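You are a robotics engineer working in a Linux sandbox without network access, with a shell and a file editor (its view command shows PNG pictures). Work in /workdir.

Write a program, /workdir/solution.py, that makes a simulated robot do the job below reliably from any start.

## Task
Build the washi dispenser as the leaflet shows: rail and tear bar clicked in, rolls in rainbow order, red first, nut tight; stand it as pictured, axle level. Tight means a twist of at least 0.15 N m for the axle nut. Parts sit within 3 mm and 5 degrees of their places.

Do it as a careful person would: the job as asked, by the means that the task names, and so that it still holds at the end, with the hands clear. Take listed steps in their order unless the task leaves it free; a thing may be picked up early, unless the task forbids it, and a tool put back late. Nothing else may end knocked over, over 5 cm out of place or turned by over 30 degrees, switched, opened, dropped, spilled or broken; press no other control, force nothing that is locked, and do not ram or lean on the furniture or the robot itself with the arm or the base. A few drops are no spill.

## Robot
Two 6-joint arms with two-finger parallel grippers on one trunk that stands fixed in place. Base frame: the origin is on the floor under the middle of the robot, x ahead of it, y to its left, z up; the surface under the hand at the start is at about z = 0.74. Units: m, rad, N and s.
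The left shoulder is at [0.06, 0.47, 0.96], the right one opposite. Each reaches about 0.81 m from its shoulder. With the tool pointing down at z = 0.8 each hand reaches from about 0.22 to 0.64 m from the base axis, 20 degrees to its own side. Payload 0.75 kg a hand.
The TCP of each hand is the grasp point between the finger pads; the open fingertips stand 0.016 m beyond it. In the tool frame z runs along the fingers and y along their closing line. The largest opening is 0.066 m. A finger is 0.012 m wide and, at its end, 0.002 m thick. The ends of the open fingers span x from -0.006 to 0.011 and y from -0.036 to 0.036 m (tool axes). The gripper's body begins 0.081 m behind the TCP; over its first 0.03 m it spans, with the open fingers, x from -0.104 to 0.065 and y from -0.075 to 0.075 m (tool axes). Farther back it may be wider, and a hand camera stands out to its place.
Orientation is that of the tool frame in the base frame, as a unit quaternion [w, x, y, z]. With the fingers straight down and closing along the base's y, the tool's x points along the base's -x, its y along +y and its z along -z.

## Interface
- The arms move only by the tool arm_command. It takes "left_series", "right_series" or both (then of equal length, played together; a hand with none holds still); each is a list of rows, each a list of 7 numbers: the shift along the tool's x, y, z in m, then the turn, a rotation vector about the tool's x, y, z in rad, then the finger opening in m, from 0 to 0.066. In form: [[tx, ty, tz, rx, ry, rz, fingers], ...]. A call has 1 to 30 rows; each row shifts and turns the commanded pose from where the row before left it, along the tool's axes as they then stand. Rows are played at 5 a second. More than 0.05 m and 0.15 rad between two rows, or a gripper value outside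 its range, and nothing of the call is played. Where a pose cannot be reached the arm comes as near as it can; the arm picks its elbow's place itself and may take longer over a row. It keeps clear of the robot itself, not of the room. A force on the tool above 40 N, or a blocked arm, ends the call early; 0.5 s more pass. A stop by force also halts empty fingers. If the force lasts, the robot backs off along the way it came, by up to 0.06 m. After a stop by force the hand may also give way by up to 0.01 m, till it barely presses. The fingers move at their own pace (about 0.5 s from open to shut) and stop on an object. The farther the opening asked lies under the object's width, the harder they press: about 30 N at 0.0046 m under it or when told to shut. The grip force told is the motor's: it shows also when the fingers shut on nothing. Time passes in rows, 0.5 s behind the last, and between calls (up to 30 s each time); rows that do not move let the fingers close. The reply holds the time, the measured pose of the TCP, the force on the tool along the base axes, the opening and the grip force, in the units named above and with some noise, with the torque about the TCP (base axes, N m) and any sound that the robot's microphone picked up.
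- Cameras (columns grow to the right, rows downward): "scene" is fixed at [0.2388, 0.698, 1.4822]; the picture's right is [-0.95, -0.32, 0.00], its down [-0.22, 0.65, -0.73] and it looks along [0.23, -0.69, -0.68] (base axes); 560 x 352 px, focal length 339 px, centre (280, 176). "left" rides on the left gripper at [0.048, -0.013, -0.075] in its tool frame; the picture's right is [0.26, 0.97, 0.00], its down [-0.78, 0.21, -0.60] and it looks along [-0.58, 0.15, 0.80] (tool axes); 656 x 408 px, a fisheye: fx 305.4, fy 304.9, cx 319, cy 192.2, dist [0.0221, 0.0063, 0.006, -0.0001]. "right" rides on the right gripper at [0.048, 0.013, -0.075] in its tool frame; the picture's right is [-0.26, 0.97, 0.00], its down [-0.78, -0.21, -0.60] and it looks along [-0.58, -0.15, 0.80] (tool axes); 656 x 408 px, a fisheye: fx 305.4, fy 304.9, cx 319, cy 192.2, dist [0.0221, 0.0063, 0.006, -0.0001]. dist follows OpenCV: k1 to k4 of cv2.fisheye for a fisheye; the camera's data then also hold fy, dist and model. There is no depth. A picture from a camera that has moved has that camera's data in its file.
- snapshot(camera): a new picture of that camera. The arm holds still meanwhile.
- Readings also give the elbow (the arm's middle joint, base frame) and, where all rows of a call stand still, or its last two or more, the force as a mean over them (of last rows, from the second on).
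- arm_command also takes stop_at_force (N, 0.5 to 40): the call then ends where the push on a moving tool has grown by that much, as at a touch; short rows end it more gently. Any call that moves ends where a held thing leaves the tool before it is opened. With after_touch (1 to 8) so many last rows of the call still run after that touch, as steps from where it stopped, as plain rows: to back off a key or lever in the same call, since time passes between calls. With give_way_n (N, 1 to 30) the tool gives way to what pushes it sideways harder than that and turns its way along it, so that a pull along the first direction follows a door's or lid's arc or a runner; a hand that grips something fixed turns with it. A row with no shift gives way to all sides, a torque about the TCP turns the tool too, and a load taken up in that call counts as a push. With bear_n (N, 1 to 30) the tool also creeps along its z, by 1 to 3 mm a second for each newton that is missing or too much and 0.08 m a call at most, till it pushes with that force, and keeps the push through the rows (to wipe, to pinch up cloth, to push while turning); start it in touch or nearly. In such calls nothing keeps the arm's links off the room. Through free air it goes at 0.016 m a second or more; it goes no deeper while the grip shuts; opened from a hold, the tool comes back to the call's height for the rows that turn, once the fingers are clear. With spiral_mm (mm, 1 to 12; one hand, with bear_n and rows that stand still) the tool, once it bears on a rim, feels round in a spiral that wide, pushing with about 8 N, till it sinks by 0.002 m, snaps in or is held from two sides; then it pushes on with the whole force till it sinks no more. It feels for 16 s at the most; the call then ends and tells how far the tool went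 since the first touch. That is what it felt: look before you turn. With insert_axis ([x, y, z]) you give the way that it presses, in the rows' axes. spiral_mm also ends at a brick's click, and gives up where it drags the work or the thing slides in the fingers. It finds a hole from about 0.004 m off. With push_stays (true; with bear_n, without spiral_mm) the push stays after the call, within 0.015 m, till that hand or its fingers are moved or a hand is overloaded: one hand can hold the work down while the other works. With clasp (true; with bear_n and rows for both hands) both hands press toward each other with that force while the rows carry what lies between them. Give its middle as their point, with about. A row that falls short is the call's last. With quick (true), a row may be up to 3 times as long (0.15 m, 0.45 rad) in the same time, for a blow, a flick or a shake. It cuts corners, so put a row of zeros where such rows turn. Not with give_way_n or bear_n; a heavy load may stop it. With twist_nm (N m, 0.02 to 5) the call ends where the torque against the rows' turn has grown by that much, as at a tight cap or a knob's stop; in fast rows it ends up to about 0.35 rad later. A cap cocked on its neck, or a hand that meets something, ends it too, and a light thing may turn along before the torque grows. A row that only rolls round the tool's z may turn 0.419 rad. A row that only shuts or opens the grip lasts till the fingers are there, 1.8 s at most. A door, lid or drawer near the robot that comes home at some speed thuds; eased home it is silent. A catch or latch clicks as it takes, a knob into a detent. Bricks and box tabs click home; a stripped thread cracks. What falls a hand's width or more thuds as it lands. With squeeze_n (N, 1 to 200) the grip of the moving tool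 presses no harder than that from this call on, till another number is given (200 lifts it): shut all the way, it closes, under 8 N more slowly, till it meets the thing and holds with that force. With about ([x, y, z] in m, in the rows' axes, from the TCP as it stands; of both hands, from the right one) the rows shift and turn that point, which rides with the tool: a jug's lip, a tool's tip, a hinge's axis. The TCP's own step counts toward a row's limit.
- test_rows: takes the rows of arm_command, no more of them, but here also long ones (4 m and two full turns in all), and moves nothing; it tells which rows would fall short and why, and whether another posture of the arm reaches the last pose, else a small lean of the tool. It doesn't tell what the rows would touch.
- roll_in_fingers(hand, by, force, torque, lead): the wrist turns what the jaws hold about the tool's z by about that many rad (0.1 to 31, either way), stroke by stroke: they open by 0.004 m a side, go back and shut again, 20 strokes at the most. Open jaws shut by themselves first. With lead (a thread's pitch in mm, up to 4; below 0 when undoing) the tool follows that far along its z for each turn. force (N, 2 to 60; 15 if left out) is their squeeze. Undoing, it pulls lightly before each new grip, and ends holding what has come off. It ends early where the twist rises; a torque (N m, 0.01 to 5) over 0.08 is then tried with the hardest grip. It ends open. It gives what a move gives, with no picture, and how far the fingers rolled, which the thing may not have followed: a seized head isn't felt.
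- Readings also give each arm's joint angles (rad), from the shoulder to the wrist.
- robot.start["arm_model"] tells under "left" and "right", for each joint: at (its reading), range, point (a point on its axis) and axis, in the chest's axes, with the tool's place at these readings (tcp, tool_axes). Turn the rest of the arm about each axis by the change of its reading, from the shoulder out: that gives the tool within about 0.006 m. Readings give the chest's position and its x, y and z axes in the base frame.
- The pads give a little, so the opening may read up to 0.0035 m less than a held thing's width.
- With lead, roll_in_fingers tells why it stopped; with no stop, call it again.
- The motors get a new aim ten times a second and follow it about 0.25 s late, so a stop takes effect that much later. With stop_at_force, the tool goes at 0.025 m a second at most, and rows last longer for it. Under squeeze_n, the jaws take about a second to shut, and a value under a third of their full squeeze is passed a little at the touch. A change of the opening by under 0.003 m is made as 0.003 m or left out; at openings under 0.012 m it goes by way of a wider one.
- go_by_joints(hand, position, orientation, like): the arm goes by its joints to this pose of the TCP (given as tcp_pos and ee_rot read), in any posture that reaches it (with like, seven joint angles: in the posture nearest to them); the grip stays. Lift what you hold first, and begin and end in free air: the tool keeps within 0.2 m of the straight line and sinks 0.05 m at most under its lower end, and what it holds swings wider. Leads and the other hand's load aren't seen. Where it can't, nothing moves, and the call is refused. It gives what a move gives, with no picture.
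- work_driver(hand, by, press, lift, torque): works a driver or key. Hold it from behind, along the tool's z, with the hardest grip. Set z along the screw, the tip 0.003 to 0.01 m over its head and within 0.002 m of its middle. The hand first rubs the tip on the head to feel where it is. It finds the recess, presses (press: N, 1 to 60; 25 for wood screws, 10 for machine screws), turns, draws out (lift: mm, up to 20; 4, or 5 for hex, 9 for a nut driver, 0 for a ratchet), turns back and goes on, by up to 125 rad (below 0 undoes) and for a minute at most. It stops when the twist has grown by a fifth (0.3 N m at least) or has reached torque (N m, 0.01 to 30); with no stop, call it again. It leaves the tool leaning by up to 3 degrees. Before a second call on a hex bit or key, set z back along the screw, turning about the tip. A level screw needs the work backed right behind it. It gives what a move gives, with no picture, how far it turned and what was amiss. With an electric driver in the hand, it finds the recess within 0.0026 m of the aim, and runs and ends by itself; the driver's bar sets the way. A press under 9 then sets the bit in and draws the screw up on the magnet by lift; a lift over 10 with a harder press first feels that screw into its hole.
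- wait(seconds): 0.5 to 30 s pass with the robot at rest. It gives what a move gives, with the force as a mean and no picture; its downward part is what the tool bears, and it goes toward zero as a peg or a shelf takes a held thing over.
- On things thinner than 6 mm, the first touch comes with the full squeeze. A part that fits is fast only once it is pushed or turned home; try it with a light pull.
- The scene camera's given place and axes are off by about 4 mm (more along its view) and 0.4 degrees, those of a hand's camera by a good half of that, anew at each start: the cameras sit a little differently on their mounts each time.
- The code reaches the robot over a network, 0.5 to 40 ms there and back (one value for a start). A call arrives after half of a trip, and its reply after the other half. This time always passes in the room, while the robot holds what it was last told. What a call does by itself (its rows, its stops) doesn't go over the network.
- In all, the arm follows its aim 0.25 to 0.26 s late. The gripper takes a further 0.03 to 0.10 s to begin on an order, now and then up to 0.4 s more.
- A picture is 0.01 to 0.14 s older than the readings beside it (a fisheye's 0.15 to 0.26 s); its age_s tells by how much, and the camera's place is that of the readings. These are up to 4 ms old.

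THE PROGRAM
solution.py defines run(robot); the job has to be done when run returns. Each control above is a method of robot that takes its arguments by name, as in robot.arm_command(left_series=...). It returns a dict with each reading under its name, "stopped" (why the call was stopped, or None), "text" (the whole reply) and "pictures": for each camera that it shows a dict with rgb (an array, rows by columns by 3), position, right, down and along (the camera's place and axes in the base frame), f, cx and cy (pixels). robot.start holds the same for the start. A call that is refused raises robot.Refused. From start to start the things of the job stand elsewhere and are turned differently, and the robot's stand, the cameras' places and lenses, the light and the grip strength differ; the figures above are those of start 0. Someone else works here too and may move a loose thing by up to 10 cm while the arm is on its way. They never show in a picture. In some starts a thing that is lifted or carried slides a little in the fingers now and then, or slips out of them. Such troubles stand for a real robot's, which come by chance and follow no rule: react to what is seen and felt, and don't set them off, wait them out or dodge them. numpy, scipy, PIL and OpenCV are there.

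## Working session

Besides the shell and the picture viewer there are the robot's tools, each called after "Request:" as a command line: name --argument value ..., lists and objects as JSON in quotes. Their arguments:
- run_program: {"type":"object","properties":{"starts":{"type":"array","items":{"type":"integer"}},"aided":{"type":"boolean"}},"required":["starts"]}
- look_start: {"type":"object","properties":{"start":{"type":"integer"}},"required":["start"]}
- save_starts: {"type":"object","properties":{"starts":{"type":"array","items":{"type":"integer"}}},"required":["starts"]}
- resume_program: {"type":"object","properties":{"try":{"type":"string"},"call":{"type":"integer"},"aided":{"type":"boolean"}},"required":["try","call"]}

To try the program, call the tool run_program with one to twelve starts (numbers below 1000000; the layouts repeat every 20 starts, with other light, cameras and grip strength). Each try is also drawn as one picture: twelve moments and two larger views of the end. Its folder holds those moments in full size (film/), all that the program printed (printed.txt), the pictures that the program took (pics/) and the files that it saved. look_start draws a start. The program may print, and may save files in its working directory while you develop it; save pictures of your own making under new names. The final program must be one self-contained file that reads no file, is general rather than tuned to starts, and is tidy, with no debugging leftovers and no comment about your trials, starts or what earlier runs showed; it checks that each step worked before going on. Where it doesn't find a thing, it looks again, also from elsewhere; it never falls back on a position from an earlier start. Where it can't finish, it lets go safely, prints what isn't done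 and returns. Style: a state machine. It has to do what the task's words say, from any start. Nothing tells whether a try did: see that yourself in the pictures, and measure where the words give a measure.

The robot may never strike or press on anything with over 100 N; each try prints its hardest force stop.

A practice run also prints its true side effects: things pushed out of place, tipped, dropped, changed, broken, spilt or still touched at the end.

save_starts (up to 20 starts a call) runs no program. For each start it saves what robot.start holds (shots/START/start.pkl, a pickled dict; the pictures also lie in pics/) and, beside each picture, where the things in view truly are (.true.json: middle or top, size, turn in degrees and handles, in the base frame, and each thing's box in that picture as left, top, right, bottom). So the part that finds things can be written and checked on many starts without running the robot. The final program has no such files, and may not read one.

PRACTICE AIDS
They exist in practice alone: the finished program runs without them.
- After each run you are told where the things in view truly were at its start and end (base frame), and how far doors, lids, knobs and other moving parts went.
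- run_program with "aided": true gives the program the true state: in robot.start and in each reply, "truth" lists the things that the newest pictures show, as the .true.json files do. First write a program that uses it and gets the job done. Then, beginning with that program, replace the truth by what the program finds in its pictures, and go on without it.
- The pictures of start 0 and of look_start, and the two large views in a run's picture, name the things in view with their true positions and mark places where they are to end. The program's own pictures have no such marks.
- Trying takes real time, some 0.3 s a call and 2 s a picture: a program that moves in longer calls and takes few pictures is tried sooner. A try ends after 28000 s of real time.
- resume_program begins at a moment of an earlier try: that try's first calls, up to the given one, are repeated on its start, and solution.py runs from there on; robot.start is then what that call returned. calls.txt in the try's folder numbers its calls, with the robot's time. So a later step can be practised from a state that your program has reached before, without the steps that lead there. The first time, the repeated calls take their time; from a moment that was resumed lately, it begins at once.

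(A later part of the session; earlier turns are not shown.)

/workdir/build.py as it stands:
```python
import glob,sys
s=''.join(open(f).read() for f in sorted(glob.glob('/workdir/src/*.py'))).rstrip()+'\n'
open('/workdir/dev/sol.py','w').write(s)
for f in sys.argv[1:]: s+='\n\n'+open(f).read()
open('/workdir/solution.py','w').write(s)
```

```bash
cd /workdir/runs/047_start100; awk '$2>440 && $2<560' calls.txt | cut -c1-160 | awk '{printf "%s | ", $0} END {print ""}'; ls pics | sed -n 1,8p; cat ../../dev/mj.py; cat ../../dev/trace.py | head -80
```

```text
322 440.6 s arm_command | 323 440.6 s snapshot | 324 440.6 s snapshot | 325 442.0 s arm_command | 326 442.0 s snapshot | 327 442.1 s snapshot | 328 443.4 s arm_command | 329 445.2 s arm_command | 330 446.9 s arm_command | 331 446.9 s snapshot | 332 447.0 s snapshot | 333 448.9 s arm_command | 334 450.1 s arm_command | 335 451.2 s arm_command | 336 452.9 s arm_command | 337 453.9 s arm_command | 338 455.0 s arm_command | 339 457.3 s arm_command | 340 458.7 s arm_command | 341 460.4 s arm_command | 342 460.4 s snapshot | 343 460.5 s snapshot | 344 464.8 s arm_command | 345 464.8 s snapshot | 346 466.4 s arm_command | 347 468.1 s arm_command | 348 469.9 s arm_command | 349 469.9 s snapshot | 350 471.1 s arm_command | 351 472.8 s arm_command | 352 472.8 s snapshot | 353 475.0 s arm_command | 354 476.9 s arm_command | 355 480.3 s arm_command | 356 480.3 s snapshot | 357 480.4 s snapshot | 358 482.2 s arm_command | 359 482.2 s snapshot | 360 482.3 s snapshot | 361 483.7 s arm_command | 362 485.4 s arm_command | 363 487.1 s arm_command | 364 488.9 s arm_command | 365 490.6 s arm_command | 366 490.6 s snapshot | 367 490.7 s snapshot | 368 492.6 s arm_command | 369 493.8 s arm_command | 370 495.4 s arm_command | 371 497.3 s arm_command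 | 372 498.2 s arm_command | 373 499.5 s arm_command | 374 501.6 s arm_command | 375 503.0 s arm_command | 376 504.7 s arm_command | 377 504.7 s snapshot | 378 504.8 s snapshot | 379 506.1 s arm_command | 380 507.0 s arm_command | 381 508.1 s arm_command | 382 509.1 s arm_command | 383 512.0 s arm_command | 384 515.0 s arm_command | 385 515.0 s snapshot | 386 518.3 s arm_command | 387 518.3 s snapshot | 388 520.1 s arm_command | 389 520.1 s snapshot | 390 522.7 s arm_command | 391 525.7 s arm_command | 392 525.7 s snapshot | 393 527.7 s arm_command | 394 527.7 s snapshot | 395 530.4 s arm_command | 396 530.4 s snapshot | 397 533.2 s arm_command | 398 537.4 s arm_command | 399 537.4 s snapshot | 400 540.6 s arm_command | 401 540.6 s snapshot | 402 542.7 s arm_command | 403 542.7 s snapshot | 404 545.8 s arm_command | 405 549.1 s arm_command | 406 549.1 s snapshot | 407 551.1 s arm_command | 408 551.2 s snapshot | 409 554.2 s arm_command | 410 559.0 s arm_command | 411 559.0 s snapshot | 
000_left.json
000_left.png
000_right.json
000_right.png
000_scene.json
000_scene.png
001_left.json
001_left.png
import sys,glob,cv2,numpy as np
# usage: mj.py dir cols scale x0,y0,x1,y1(in 1x px or -) patterns...
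d,cols,sc,box=sys.argv[1],int(sys.argv[2]),float(sys.argv[3]),sys.argv[4]
ims=[]
for pat in sys.argv[5:]:
    for f in sorted(glob.glob(f'/workdir/runs/{d}*/{pat}*' if ':' not in pat else f'/workdir/runs/{d}_start'+pat.replace(':','/')+'*')):
        im=cv2.imread(f)
        if im is None: continue
        k=2 if f.endswith('jpg') else 1
        if box!='-':
            b=[int(v)*k for v in box.split(',')];im=im[b[1]:b[3],b[0]:b[2]]
        im=cv2.resize(im,None,fx=sc/k,fy=sc/k,interpolation=cv2.INTER_AREA if sc<k else cv2.INTER_CUBIC)
        if ims: im=cv2.resize(im,ims[0].shape[1::-1])
        cv2.putText(im,f.split('_start')[1][:-4],(3,12),0,.42,(0,255,255),1);ims.append(im)
while len(ims)%cols: ims.append(ims[0]*0)
cv2.imwrite('/workdir/view/a.png',np.vstack([np.hstack(ims[i:i+cols]) for i in range(0,len(ims),cols)]))
import pickle,time,traceback,os,sys
np.set_printoptions(precision=1,suppress=True,linewidth=200)
NAMES={'dispenser axle':'axle','dispenser parts tray':'parts tray','axle nut':'nut',**{c+' striped washi roll':c for c in RAINBOW}}
LOG=open('log.txt','w')
def log(*a): print(*a,file=LOG,flush=True)
RESUME=None
class Spy:
    def __init__(s,r):
        s.r=r;s.start=r.start;s.Refused=r.Refused;s.n=0;s.raw={};s.clock=0;s.note(r.start)
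    def note(s,o):
        s.clock=o.get('clock',s.clock)
        for t in o.get('truth',[]):
            n=NAMES.get(t['name'],t['name']);old=s.raw.get(n);s.raw[n]=t
            if old and n in MODELS and G.get('job') and G['job'].world.parents.get(n) is None and length(np.subtract(old['centre'],t['centre']))>.004:
                log('   TRUTH moved #%d'%s.n,n,old['centre'],old['yaw'],'->',s.tell(n))
    def tell(s,n):
        t=s.raw.get(n);return t and '%s yaw %s tilt %s z %s'%(t['centre'][:2],t['yaw'],t['tilt'],t['foot_top_z'])
    def __getattr__(s,name):
        f=getattr(s.r,name)
        def g(**kw):
            s.n+=1
            try: o=f(**kw)
            except s.Refused as e: log('   #%d REFUSED'%s.n,e);raise
            s.note(o)
            extra=[l for l in o['text'].split('\n') if not l.replace('left','right').startswith(('right_tcp','right_ee','right_force','right_mean','right_wrist','right_grip','right_joint','right_elbow','clock','chest','right joints'))]
            if name!='snapshot' and (extra or o['stopped']): log('   #%d TEXT'%s.n,[e.replace('; the commanded pose is now the measured one','').replace('approached as far as the arm can','') for e in extra])
            if name!='snapshot': s.last=o
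            if 'twist_nm' in kw: s.twist=o
            return o
        return g
G={}
class Pk(pickle.Pickler):
    def persistent_id(s,o):
        if isinstance(o,Spy): return 'robot'
        if isinstance(o,State): return 'State.'+o.name
        if isinstance(o,type) and globals().get(o.__name__) is o and o.__module__==Job.__module__: return o.__name__
class Up(pickle.Unpickler):
    def persistent_load(s,k): return G['spy'] if k=='robot' else eval(k)
def overlay(pic,fits,s=2):
    im=cv2.resize(np.clip(pic.image,0,255).astype(np.uint8),None,fx=s,fy=s,interpolation=cv2.INTER_LINEAR)
    for f in fits:
        ok=getattr(f,'found',None)
        for i,u in enumerate(f.pixels):
            c=(0,255,0) if ok is not None and len(ok)==len(f.pixels) and ok[i] else (255,0,255)
            cv2.circle(im,(int((u[0]+.5)*s),int((u[1]+.5)*s)),1,c,-1)
    return im
def patch(cls,name):
    def deco(f):
        old=getattr(cls,name,None)
        if old: setattr(cls,name,lambda *a,**k:f(old,*a,**k))
    return deco
def p6(T): return '%s%s'%(T[:3,3]/MM,turn_of(T)/DEG)
FITS=[]
@patch(World,'fit')
def _(old,s,*a):
    r=old(s,*a);FITS.append(r[0]);return r
@patch(World,'learn')
def _(old,s,sl,fit):
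    G['learnt']=fit;return old(s,sl,fit)
@patch(World,'see')
def _(old,s,pic,name,*a,**k):
    FITS.clear();G['learnt']=None;r=old(s,pic,name,*a,**k);n=G['spy'].n
    if not FITS: log('  see',n,pic.side[0],name,'no guesses');return r
    f=G['learnt'] or max(FITS,key=lambda f:f.support)
    log('  see',n,pic.side[0],name,r,'%d/%.2f/%.1f g%d'%(f.count,f.support,f.surprise,FITS.index(f)),(s.parents[name] or '')[:1],p6(s.anchors[name]),G['spy'].tell(name) if s.parents[name] not in SIDES or not r else '')
    cv2.imwrite('v%04d_%s_%s.jpg'%(n,pic.side[0],name.replace(' ','')),overlay(pic,[f])[...,::-1],[1,80])
    return r
@patch(Arm,'settle')
def _(old,s,goal,point=TIPS,**k):
    n=G['spy'].n;e=s.miss(goal,point)
    try: return old(s,goal,point,**k)
    finally: log('  settle',G['spy'].n,s.side[0],e,'->',s.miss(goal,point),G['spy'].n-n)
MOT=open('motion.txt','w')
@patch(Arm,'follow')
def _(old,s,path,learn=0.0,**k):
    b=s.bias
    try: old(s,path,learn,**k)
    finally: print(G['spy'].n,s.side[0],learn,'q',s.plan.round(2).tolist(),'err',((s.joints-s.plan)*1e3).round().astype(int),'bias',(b*1e3).round().astype(int),'miss',s.miss(s.planned),file=MOT,flush=True)
@patch(Arm,'sink')
def _(old,s,goal,*a,**k):
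```

```bash
cd /workdir/runs/047_start100; awk '$1<=378 && $4=="snapshot"' calls.txt | wc -l; ls pics | grep png | sed -n 140,160p | tr '\n' ' '; sed -n 80,200p ../../dev/trace.py
```

```text
117
476_left.png 478_left.png 480_left.png 482_left.png 485_right.png 487_right.png 490_left.png 493_left.png 495_left.png 497_left.png 499_left.png 502_right.png 504_right.png 506_right.png 509_left.png 511_left.png 513_left.png 516_left.png 519_right.png 521_right.png 524_left.png def _(old,s,goal,*a,**k):
    n=G['spy'].n;r=old(s,goal,*a,**k);log('  sink',G['spy'].n,s.side[0],s.miss(goal),G['spy'].n-n,s.reply[s.side+'_force']);return r
@patch(Arm,'fingers')
def _(old,s,w,*a,**k):
    old(s,w,*a,**k)
    if w==0: G['q']=s.joints[5]
    if w==0: log('  shut',G['spy'].n,s.side[0],'%.1f'%(s.opening/MM),s.reply[s.side+'_grip_force'])
@patch(Job,'turn_nut')
def _(old,s,*a,**k):
    r=old(s,*a,**k);o=G['spy'].twist;q=G['q']
    log('  turn',G['spy'].n,a,r,'by %.0f'%((s.right.joints[5]-q)/DEG),'%.1f'%(s.right.opening/MM),o['right_wrist_torque'],o['right_force'],G['spy'].tell('nut'));return r
@patch(Bench,'choose_grasp')
def _(old,s,arm,name,*a,**k):
    g=old(s,arm,name,*a,**k);T=s.world.where(name)@g
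    log('  grasp',name,'tilt %.0f'%(180-lean_of(T)/DEG),'q',s.world.joints_for(arm.side,T).round(2).tolist());return g
for _n in [n for n in dir(Job) if n.startswith('on_')]:
    @patch(Job,_n)
    def _(old,s):
        try: return old(s)
        except Setback as e: log('SETBACK #%d'%G['spy'].n,str(e)[:50],[G['spy'].tell(n) for n in map(s.load,s.arms) if n],'@',' < '.join(f.name for f in traceback.extract_tb(e.__traceback__)[::-1] if f.name not in('_','<lambda>')));raise
def run(robot):
    spy=G['spy']=Spy(robot)
    try:
        if RESUME and robot.start.get('clock',1)>0:
            cks=[Up(open('/workdir/runs/%s_start%s/ck%04d.pkl'%(*c.split(':')[:2],int(c.split(':')[2])),'rb')).load() for c in RESUME.split()]
            st=robot.start
            def far(c):
                w=c[0].world
                if 'far_hook' in globals(): return sum(length(np.subtract(c[2][k]['centre'],v['centre'])) for k,v in spy.raw.items() if k in c[2])
                if 'left_tcp_pos' in st: return sum(length(w.chains[k].forward(w.joints[k])[0][:3,3]-st[k+'_tcp_pos']) for k in SIDES)
                return sum(length((w.chains[k].forward(w.joints[k])[0]@w.mounts[k])[:3,3]-p['position']) for k,p in st['pictures'].items() if k in SIDES)
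            job,spy.n,spy.raw=c=min(cks,key=far);log('resumed',spy.n,far(c))
            if 'prepare' in globals(): prepare(job)
        else: job=Job(spy)
        G['job']=job;t0=time.time();setbacks=0
        while job.state is not State.DONE:
            pics,job.world.pictures=job.world.pictures,{}
            for a in job.arms: a.reply={k:v for k,v in a.reply.items() if k!='pictures'}
            Pk(open('ck%04d.pkl'%spy.n,'wb')).dump((job,spy.n,spy.raw));job.world.pictures=pics
            log('STATE #%d'%spy.n,job.state.name,job.todo[:1],'clock %.0f real %.0f cpu %.0f'%(spy.clock,time.time()-t0,time.process_time()))
            setbacks+=job.state is State.RECOVER
            if setbacks>globals().get('MOST',99) or globals().get('STOP',lambda j:0)(job): print('halt');break
            job.step()
        log('END #%d'%spy.n,job.todo,'setbacks',setbacks,'clock %.0f real %.0f'%(spy.clock,time.time()-t0))
        for n in PARTS: log('  final',n,spy.tell(n))
    except Exception: log(traceback.format_exc());print('EXC')
```

```bash
cd /workdir/runs/047_start100; ls pics | grep png | awk -F_ '$1>=335 && $1<=392' | tr '\n' ' '; cd /workdir; python3 dev/mj.py 047 3 0.7 - 100:pics/34[23]_*.png 100:pics/36[67]_*.png 100:pics/37[78]_*.png
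```

```text
337_right.png 338_left.png 348_right.png 349_left.png 352_left.png 356_left.png 360_left.png 364_right.png 365_left.png 367_right.png 368_left.png 373_right.png 374_left.png 384_right.png 385_left.png 387_left.png 392_left.png 
```

View /workdir/view/a.png

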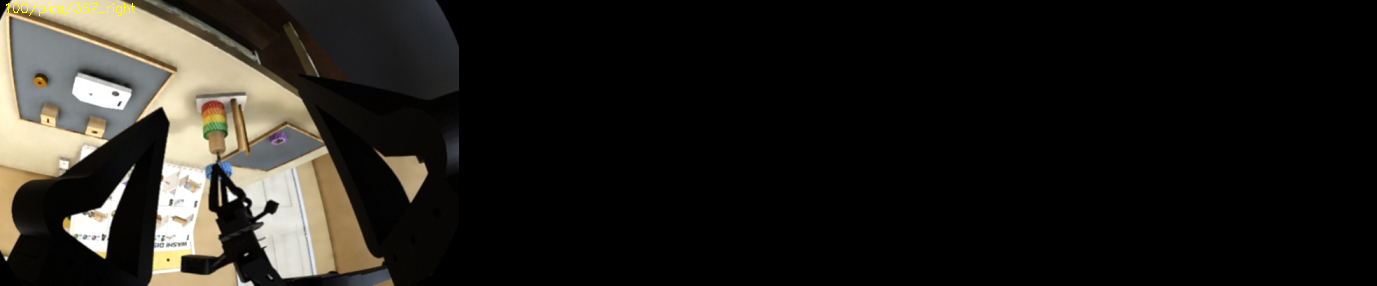

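```bash
cd /workdir/runs/047_start100; ls pics | grep png | awk -F_ '$1>=384 && $1<=440' | tr '\n' ' '
```

```text
384_right.png 385_left.png 387_left.png 392_left.png 395_left.png 399_right.png 400_left.png 402_right.png 403_left.png 409_right.png 410_left.png 421_right.png 422_left.png 429_left.png 431_left.png 433_left.png 437_right.png 439_right.png 
```

```bash
cd /workdir; python3 dev/mj.py 047 4 1.6 220,100,420,330 100:pics/402_*.png 100:pics/403_*.png 100:pics/409_*.png 100:pics/410_*.png 100:pics/421_*.png 100:pics/422_*.png 100:pics/431_*.png 100:pics/439_*.png
```

```text
(no output)
```

View /workdir/view/a.png

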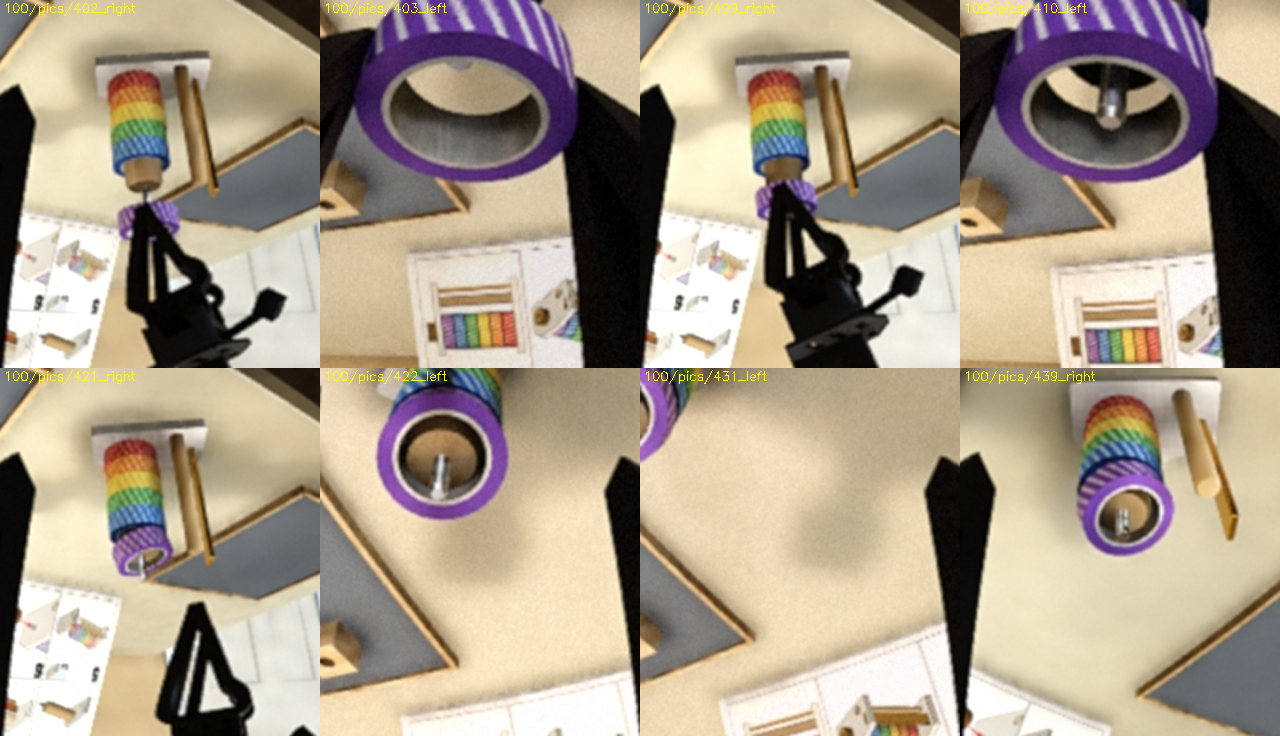

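```bash
cd /workdir; cp solution.py old/solution_047.py; cat dev/opt.py; cat dev/ed.py; cat > dev/opt.py <<'E'
MOST=0
STOP=lambda j: j.todo[:1]==['end plate']
E
python3 build.py dev/trace.py dev/opt.py; for r in runs/046_start*; do grep -A14 "STATE.* FIT \['\(red\|orange\|yellow\|green\|blue\|purple\)" $r/log.txt | grep sink | sed 's/  sink [0-9]* l//' | cut -d']' -f1,2 | awk -F'[][]' '{printf "[%s]%s", $2, $3} END {print ""}'; done
```

```text
MOST=6
import glob
def sub(a,b):
    hit=[f for f in sorted(glob.glob('/workdir/src/*.py')) if a in open(f).read()]
    assert len(hit)==1 and open(hit[0]).read().count(a)==1,(hit,a)
    s=open(hit[0]).read();open(hit[0],'w').write(s.replace(a,b))
def span(a,b,new):
    """replace from the start of a up to (not including) b"""
    hit=[f for f in sorted(glob.glob('/workdir/src/*.py')) if a in open(f).read()]
    assert len(hit)==1 and open(hit[0]).read().count(a)==1,(hit,a)
    s=open(hit[0]).read();i=s.index(a);j=s.index(b,i) if b else len(s.rstrip())+1
    open(hit[0],'w').write(s[:i]+new+s[j:])
[ -1.1   1.9 -10.8] 3 [-0.8  1.6 -6.1] 3 [-1.2  0.9 -5.5] 3 [-1.4  2.5 -6.8] 2 [-1.6  1.8 -8.3] 3 [-1.1  1.4 -8.2] 2 
[-0.3  1.5 -6.5] 2 [-1.5  3.3 -6. ] 2 [ 0.4  0.5 -5.8] 4 [ 0.4  1.3 -6.3] 3 [-0.1  1.5 -5.5] 2 [-0.7  1.7 -6.6] 2 
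[ -2.    3.1 -11.7] 3 [-2.   1.8 -5.1] 2 [-2.6  1.6 -5.2] 2 [-0.6  1.2 -5.7] 2 [ -1.9   2.3 -11.7] 3 
[-0.9  2.4 -8. ] 3 [-0.1  0.5 -5. ] 2 [-1.1  1.9 -6.9] 2 [-1.4  2.7 -8.8] 2 [ 0.5  0.6 -5.7] 2 [ 0.6  1.3 -6. ] 4 
[-0.5  2.1 -7.6] 4 [ -1.8   2.8 -10.9] 2 [ 0.1  1.6 -2.2] 3 [-0.4  0.3 -5.4] 2 [-1.5  2.3 -6.8] 2 [-0.6  0.2 -7.6] 3 
[-0.3  1.  -6.6] 3 [-0.5  1.  -5.6] 3 [-0.9  1.6 -6.1] 2 [-0.6  0.1 -8.8] 2 [-1.2  1.4 -6.5] 3 [-0.8  1.4 -6.1] 3 
[ -1.1   2.9 -10.1] 2 [ 0.3  2.1 -6.3] 2 [ 0.2  0.9 -6.1] 4 [-0.6  2.3 -9.5] 3 [-0.4  1.8 -6.7] 3 [-0.1  0.2 -5. ] 2 
[-1.8  1.6 -6.9] 3 [ -1.4   2.6 -10.7] 3 [-0.5  1.5 -5.1] 2 [-1.   2.3 -9.1] 3 [-0.4  1.3 -6.6] 3 [ -1.1   2.  -10.2] 3 
[-2.1  2.9 -8.6] 2 [-1.5  2.1 -5. ] 2 [-1.3  2.2 -6.8] 2 [-1.9  3.2 -6.9] 2 [-0.9  1.5 -6.6] 3 [-2.   1.7 -8.8] 3 
[ -0.5   1.2 -10.4] 3 [-1.1  1.6 -5.5] 2 [-1.   2.3 -9.2] 3 [ 0.1  0.1 -6.1] 5 [-1.3  1.7 -6.5] 2 [-0.7  1.5 -8.5] 3 
[-2.5  3.3 -9.4] 2 [-1.   0.6 -5.7] 2 [-0.4  0.9 -7.9] 3 [-0.3  0.8 -6.5] 4 [-1.   1.9 -7.9] 3 [-0.8 -0.1 -7.6] 3 
[-0.6  1.3 -5.5] 2 [-0.2  1.6 -7.4] 2 [-1.   1.8 -8.7] 2 [-1.1  2.1 -8.9] 3 [-0.3  1.  -6.9] 3 [-1.3  1.7 -9. ] 3 
```

Request:
run_program --starts '[100]' --aided true

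```text
start 100: the program ran to its end; ended at 549 s after 425 calls; force stops 0; side effects: none; picture: runs/048_start100/film.png
truly, at the start (base frame, m): dispenser axle middle [0.535, -0.073, 0.8], turned -170.0 degrees; red striped washi roll middle [0.493, 0.269, 0.753], turned 5.0 degrees; orange striped washi roll middle [0.427, 0.307, 0.753], turned -69.0 degrees; yellow striped washi roll middle [0.558, 0.22, 0.753], turned 90.0 degrees; green striped washi roll middle [0.618, 0.31, 0.753], turned 14.0 degrees; blue striped washi roll middle [0.481, 0.396, 0.753], turned -123.0 degrees; purple striped washi roll middle [0.427, 0.206, 0.753], turned 68.0 degrees; end plate middle [0.45, -0.227, 0.762], turned -90.0 degrees; tear bar middle [0.57, -0.311, 0.8], turned -90.0 degrees; foot rail middle [0.57, -0.213, 0.8], turned -90.0 degrees; axle nut middle [0.476, -0.334, 0.751], turned -134.0 degrees; dispenser parts tray middle [0.5, -0.263, 0.755], turned -90.0 degrees; tape tray middle [0.507, 0.298, 0.745], turned -90.0 degrees
truly, at the end (base frame, m): dispenser axle middle [0.399, -0.018, 0.8], turned -54.0 degrees; red striped washi roll middle [0.411, -0.03, 0.756], turned -2.0 degrees; orange striped washi roll middle [0.41, -0.03, 0.771], turned -33.0 degrees; yellow striped washi roll middle [0.41, -0.03, 0.786], turned 82.0 degrees; green striped washi roll middle [0.41, -0.03, 0.801], turned -10.0 degrees; blue striped washi roll middle [0.41, -0.03, 0.816], turned -100.0 degrees; purple striped washi roll middle [0.41, -0.029, 0.836], turned 92.0 degrees; end plate middle [0.449, -0.226, 0.762], turned -90.0 degrees; tear bar middle [0.382, 0.014, 0.796], turned -55.0 degrees; foot rail middle [0.372, -0.01, 0.796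], turned -103.0 degrees; axle nut middle [0.475, -0.333, 0.751], turned -134.0 degrees; dispenser parts tray middle [0.499, -0.262, 0.755], turned -90.0 degrees; tape tray middle [0.507, 0.298, 0.745], turned -90.0 degrees; dispenser leaflet middle [0.809, -0.021, 0.873], turned -93.0 degrees
halt
```

```bash
cd /workdir; awk '/STATE.*FETCH \[.blue/,0' runs/048_start100/log.txt | cut -c1-170; grep sink runs/048_start100/log.txt; tail -16 runs/048_start100/motion.txt
```

```text
STATE #358 FETCH ['blue'] clock 463 real 841 cpu 28
  grasp blue tilt 16 q [-0.04, 0.53, 1.91, -0.49, 0.6, 1.34]
  see 360 l blue True 70/0.95/0.2 g0  [480.4 397.2 746.1][ 0.1 -0.  -0. ] [0.481, 0.396] yaw -123.0 tilt 0 z [0.746, 0.761]
  settle 363 l [-2.3 -1.5 33.7] -> [-0.3 -1.1  0.6] 2
  see 364 l blue True 71/0.95/0.5 g0  [480.3 397.2 746.1][-0. -0. -0.] [0.481, 0.396] yaw -123.0 tilt 0 z [0.746, 0.761]
  settle 367 l [ 0.3 -0.2  5.9] -> [ 0.2 -0.4 -0.3] 2
  see 368 l blue True 70/0.95/1.0 g0  [480.3 397.2 746. ][-0.  -0.1 -0. ] [0.481, 0.396] yaw -123.0 tilt 0 z [0.746, 0.761]
  shut 369 l 43.3 9.9
STATE #370 FIT ['blue'] clock 482 real 867 cpu 29
  see 372 r axle True 195/0.79/0.5 g0  [408.7 -28.8 740. ][  0.   -0.1 -55.4] [0.397, -0.018] yaw -55.0 tilt 0 z [0.74, 0.861]
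  see 373 l axle True 40/0.75/0.6 g0  [408.6 -28.8 740. ][  0.   -0.1 -55.3] [0.397, -0.018] yaw -55.0 tilt 0 z [0.74, 0.861]
  see 373 l blue True 71/0.95/0.5 g0 l [ 3.5 -0.6 17.9][ -82.8 -143.9   11.6] 
  see 373 r blue True 23/0.85/0.9 g0 l [ 3.7 -0.6 17.9][ -82.8 -144.    11.7] 
  see 375 r axle True 195/0.78/0.4 g0  [408.7 -28.8 740. ][  0.   -0.1 -55.3] [0.397, -0.018] yaw -55.0 tilt 0 z [0.74, 0.861]
  see 376 l axle True 39/0.77/1.0 g0  [408.7 -28.6 740. ][  0.   -0.1 -55.2] [0.397, -0.018] yaw -55.0 tilt 0 z [0.74, 0.861]
  see 376 l blue True 71/0.95/0.6 g0 l [ 3.5 -0.6 17.9][ -82.8 -143.9   11.6] 
  see 376 r blue True 18/0.82/0.5 g0 l [ 3.6 -0.6 17.8][ -82.9 -144.    11.6] 
  settle 380 l [4.1 0.2 4.6] -> [ 0.  -1.2 -1.1] 3
  see 381 r axle True 179/0.75/0.4 g0  [408.8 -28.7 740. ][  0.   -0.1 -55.2] [0.397, -0.018] yaw -55.0 tilt 0 z [0.74, 0.861]
  see 382 l axle True 47/0.76/1.5 g0  [409.  -28.8 740. ][  0.   -0.1 -55.5] [0.397, -0.018] yaw -55.0 tilt 0 z [0.74, 0.861]
  see 382 l blue True 71/0.95/0.3 g0 l [ 3.5 -0.6 17.9][ -82.8 -144.    11.6] 
  see 382 r blue True 17/0.81/0.4 g0 l [ 3.4 -0.6 18. ][ -82.8 -144.    11.8] 
  sink 384 l [-1.6  0.9 -5.2] 2 [0.6, -1.5, 2.0]
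STATE #388 CHECK ['blue'] clock 505 real 916 cpu 30
  see 391 r axle True 185/0.80/0.3 g0  [409.1 -28.8 740. ][  0.   -0.1 -55.3] [0.397, -0.018] yaw -55.0 tilt 0 z [0.74, 0.861]
  see 392 l axle True 204/0.63/1.0 g0  [408.9 -28.6 739.9][  0.   -0.1 -55.4] [0.397, -0.018] yaw -55.0 tilt 0 z [0.74, 0.861]
  see 392 l blue True 38/0.90/1.1 g0 a [ 0.2 -0.6 69. ][0.4 0.1 0. ] [0.408, -0.029] yaw -101.0 tilt 0 z [0.809, 0.824]
  see 392 r blue True 38/0.90/0.7 g0 a [ 0.2 -0.7 69.2][ 0.1 -0.  -0. ] [0.408, -0.029] yaw -101.0 tilt 0 z [0.809, 0.824]
STATE #392 PLACE_BASE ['purple'] clock 508 real 924 cpu 31
STATE #392 FETCH ['purple'] clock 508 real 924 cpu 31
  grasp purple tilt 16 q [-0.54, 0.54, 1.89, -0.35, 0.5, 0.73]
  see 394 l purple True 70/0.95/0.5 g0  [426.3 206.9 746. ][-0.1 -0.  -0. ] [0.427, 0.206] yaw 68.0 tilt 0 z [0.746, 0.761]
  settle 397 l [-2.5 -1.6 34.7] -> [0.6 0.3 1.6] 2
  see 398 l purple True 71/0.95/1.2 g0  [426.3 206.8 746.1][-0.2  0.  -0. ] [0.427, 0.206] yaw 68.0 tilt 0 z [0.746, 0.761]
  settle 401 l [0.2 1.8 5.9] -> [-0.3 -0.6  0.1] 2
  see 402 l purple True 71/0.95/0.7 g0  [426.4 206.8 746.1][-0.2 -0.   0. ] [0.427, 0.206] yaw 68.0 tilt 0 z [0.746, 0.761]
  shut 403 l 42.9 9.8
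STATE #404 FIT ['purple'] clock 526 real 951 cpu 32
  see 406 r axle True 185/0.78/0.4 g0  [409.  -28.7 739.9][  0.   -0.1 -55.3] [0.397, -0.018] yaw -55.0 tilt 0 z [0.74, 0.861]
  see 407 l axle True 31/0.71/0.7 g0  [408.9 -28.7 739.9][  0.   -0.1 -55.2] [0.397, -0.018] yaw -55.0 tilt 0 z [0.74, 0.861]
  see 407 l purple True 71/0.95/0.2 g0 l [ 5.  -0.6 18.8][ -83.1 -143.4   11.8] 
  see 407 r purple True 25/0.86/0.6 g0 l [ 5.1 -0.6 18.9][ -83.2 -143.5   11.8] 
  see 409 r axle True 185/0.79/0.2 g0  [409.  -28.7 739.9][  0.   -0.1 -55.2] [0.397, -0.018] yaw -55.0 tilt 0 z [0.74, 0.861]
  see 410 l axle True 27/0.77/0.4 g0  [408.9 -28.6 739.9][  0.   -0.1 -55.2] [0.397, -0.018] yaw -55.0 tilt 0 z [0.74, 0.861]
  see 410 l purple True 71/0.95/0.3 g0 l [ 5.  -0.6 18.8][ -83.1 -143.4   11.7] 
  see 410 r purple True 22/0.85/0.8 g0 l [ 5.  -0.6 18.7][ -83.1 -143.3   11.9] 
  settle 413 l [ 1.5 -2.6  4.3] -> [-0.   0.7 -1.8] 2
  see 414 r axle True 169/0.78/0.3 g0  [409.  -28.7 739.9][  0.   -0.1 -55.2] [0.397, -0.018] yaw -55.0 tilt 0 z [0.74, 0.861]
  see 415 l axle True 40/0.70/1.5 g0  [409.1 -28.8 739.9][  0.   -0.1 -55.4] [0.397, -0.018] yaw -55.0 tilt 0 z [0.74, 0.861]
  see 415 l purple True 71/0.95/0.3 g0 l [ 5.  -0.6 18.8][ -83.1 -143.4   11.8] 
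  see 415 r purple True 16/0.80/0.5 g0 l [ 4.9 -0.7 18.9][ -83.1 -143.4   11.9] 
  sink 417 l [-2.1  2.6 -5.4] 2 [-1.9, 0.7, 1.6]
STATE #421 CHECK ['purple'] clock 545 real 998 cpu 33
  see 424 r axle True 175/0.74/1.9 g0  [410.5 -29.  739.9][  0.   -0.1 -54.4] [0.399, -0.018] yaw -54.0 tilt 0 z [0.74, 0.861]
  see 425 l axle True 194/0.61/1.9 g0  [410.5 -29.6 739.9][  0.   -0.1 -54.3] [0.399, -0.018] yaw -54.0 tilt 0 z [0.74, 0.861]
  see 425 l purple True 70/0.95/4.3 g1 a [-0.1  0.5 89.5][  2.  -10.1  -0. ] [0.41, -0.029] yaw 92.0 tilt 12 z [0.822, 0.849]
  see 425 r purple True 58/0.85/2.0 g0 a [ 0.4  0.8 88.7][  3.3 -10.6   0.1] [0.41, -0.029] yaw 92.0 tilt 12 z [0.822, 0.849]
SETBACK #425 the purple is not in its place [] @ on_check
STATE #425 RECOVER ['purple'] clock 548 real 1006 cpu 33
END #425 ['purple', 'end plate', 'nut'] setbacks 1 clock 548 real 1006
  final axle [0.399, -0.018] yaw -54.0 tilt 0 z [0.74, 0.861]
  final foot rail [0.372, -0.01] yaw -103.0 tilt 0 z [0.742, 0.85]
  final tear bar [0.382, 0.014] yaw -55.0 tilt 0 z [0.742, 0.85]
  final red [0.411, -0.03] yaw -2.0 tilt 0 z [0.749, 0.764]
  final orange [0.41, -0.03] yaw -33.0 tilt 0 z [0.764, 0.779]
  final yellow [0.41, -0.03] yaw 82.0 tilt 0 z [0.779, 0.794]
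  final green [0.41, -0.03] yaw -10.0 tilt 0 z [0.794, 0.809]
  final blue [0.41, -0.03] yaw -100.0 tilt 0 z [0.809, 0.824]
  final purple [0.41, -0.029] yaw 92.0 tilt 12 z [0.822, 0.849]
  final end plate [0.449, -0.226] yaw -90.0 tilt 0 z [0.758, 0.767]
  final nut [0.475, -0.333] yaw -134.0 tilt 0 z [0.746, 0.757]
  final dispenser None
  sink 52 r [-0.1 -1.3 -0.5] 3 [-5.6, -8.9, 4.3]
  sink 83 r [-0.2 -0.4  0. ] 3 [0.9, -2.9, 7.6]
  sink 91 r [-2.1 -1.1 -1.2] 3 [-3.1, -6.1, 7.1]
  sink 101 r [-0.4  0.8 -6.5] 4 [0.7, -0.5, 7.5]
  sink 141 r [ -1.1   0.2 -21.6] 5 [-1.0, -2.3, 1.1]
  sink 150 r [ -2.4  -2.7 -19.3] 4 [-3.3, -5.5, 0.5]
  sink 158 r [-2.  -0.6 -4.5] 3 [-6.0, -7.9, 5.9]
  sink 169 r [-0.5 -0.4 -1.1] 3 [-1.8, -3.6, 5.6]
  sink 177 r [-0.   0.5 -0.6] 3 [-0.6, -1.7, 5.4]
  sink 185 r [-1.  -0.7 -0.9] 3 [-2.2, -4.3, 4.4]
  sink 193 r [-0.2  0.7 -0.1] 3 [-0.6, -1.1, 5.4]
  sink 201 r [-0.4 -0.7 -0.9] 3 [-1.1, -3.2, 4.8]
  sink 209 r [-0.8 -0.3 -6.5] 3 [-0.7, -3.0, 7.2]
  sink 250 l [ -1.8   3.7 -11.6] 3 [-3.6, 5.4, 1.4]
  sink 283 l [-0.5  3.  -8.1] 3 [-2.0, 3.8, 0.4]
  sink 316 l [-0.8  1.3 -7. ] 2 [-1.4, 1.3, 1.6]
  sink 350 l [-1.4  2.2 -6.1] 2 [-2.7, 3.0, 0.6]
  sink 384 l [-1.6  0.9 -5.2] 2 [0.6, -1.5, 2.0]
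  sink 417 l [-2.1  2.6 -5.4] 2 [-1.9, 0.7, 1.6]
393 l 0.5 q [-0.54, 0.42, 1.87, -0.29, 0.63, 0.66] err [ -3 -17  11  -9  -6   1] bias [  1 -16  12  -5 -14  -2] miss [-1.7 -1.6  5.1]
396 l 0.8 q [-0.54, 0.49, 1.88, -0.32, 0.55, 0.7] err [-3 -6  3  4  0 -8] bias [  3  -7   6  -1 -11  -2] miss [-0.9 -0.8  2. ]
397 l 0.55 q [-0.54, 0.49, 1.88, -0.32, 0.55, 0.7] err [ 4 -3 -2 -9  6 11] bias [  6  -2   3  -4 -11   4] miss [0.6 0.3 1.6]
399 l 0.0 q [-0.54, 0.53, 1.89, -0.35, 0.51, 0.73] err [ 3 -4  5  1 -1  0] bias [  3   0   4   1 -14  -2] miss [0.1 1.9 0.7]
400 l 0.8 q [-0.54, 0.54, 1.89, -0.36, 0.5, 0.74] err [  2  -3   8  -5 -10   3] bias [  3   0   4   1 -14  -2] miss [-0.1  1.3 -0.1]
401 l 0.55 q [-0.54, 0.54, 1.89, -0.36, 0.5, 0.74] err [ 0  1 -3 -1  5  4] bias [ 2  2 -2  5 -6 -4] miss [-0.3 -0.5  0. ]
404 l 0.0 q [-0.54, 0.46, 1.88, -0.31, 0.58, 0.69] err [ 3  0  0  3 -3 -9] bias [ 2  1  0  5 -9 -7] miss [1.2 1.2 0. ]
405 l 0.5 q [-0.96, 0.79, 0.89, 0.03, 1.21, -0.32] err [ -2  17   4   6   4 -10] bias [ 2  1  0  5 -9 -7] miss [ -1.6   2.7 -11.8]
408 l 0.0 q [-0.96, 0.8, 0.93, 0.03, 1.15, -0.33] err [ -1  10 -13   5  -1  -2] bias [  3  -7  -2   2 -11  -2] miss [ 1.6 -2.3 -1.1]
411 l 0.0 q [-0.96, 0.81, 0.96, 0.03, 1.11, -0.34] err [ -1  14 -26   1  11   0] bias [  3  -7  -2   2 -11  -2] miss [ 1.6 -2.6 -0.2]
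412 l 0.8 q [-0.96, 0.82, 0.97, 0.04, 1.1, -0.34] err [  0   9 -17   6   4  -1] bias [  3  -7  -2   2 -11  -2] miss [ 2.4 -1.8  0.5]
413 l 0.55 q [-0.96, 0.82, 0.97, 0.04, 1.1, -0.34] err [ 0  1  5  4 -4  1] bias [  3 -14  11  -3 -15  -1] miss [-0.   0.7 -1.8]
416 l 0.0 q [-0.96, 0.82, 0.97, 0.03, 1.09, -0.33] err [ 1 -2  3 -2 -4  1] bias [  3 -15   9  -5 -13  -1] miss [ 0.1 -0.1  0.6]
418 l 0.0 q [-0.96, 0.84, 0.99, 0.03, 1.06, -0.33] err [ 2 -2  0  2 -2 -8] bias [  3 -15   9  -5 -13  -1] miss [1.5 0.  1.5]
421 l 0.0 q [-0.96, 0.78, 0.88, 0.03, 1.22, -0.32] err [ 2 -7  4 -1  1  0] bias [  3 -15   9  -5 -13  -1] miss [0.6 1.3 2.9]
423 l 0.5 q [-0.95, 0.9, 0.63, -0.06, 1.62, -0.27] err [  0  19 -39  -2  24   0] bias [  3 -15   9  -5 -13  -1] miss [ 0.6 -1.4  0.9]
```

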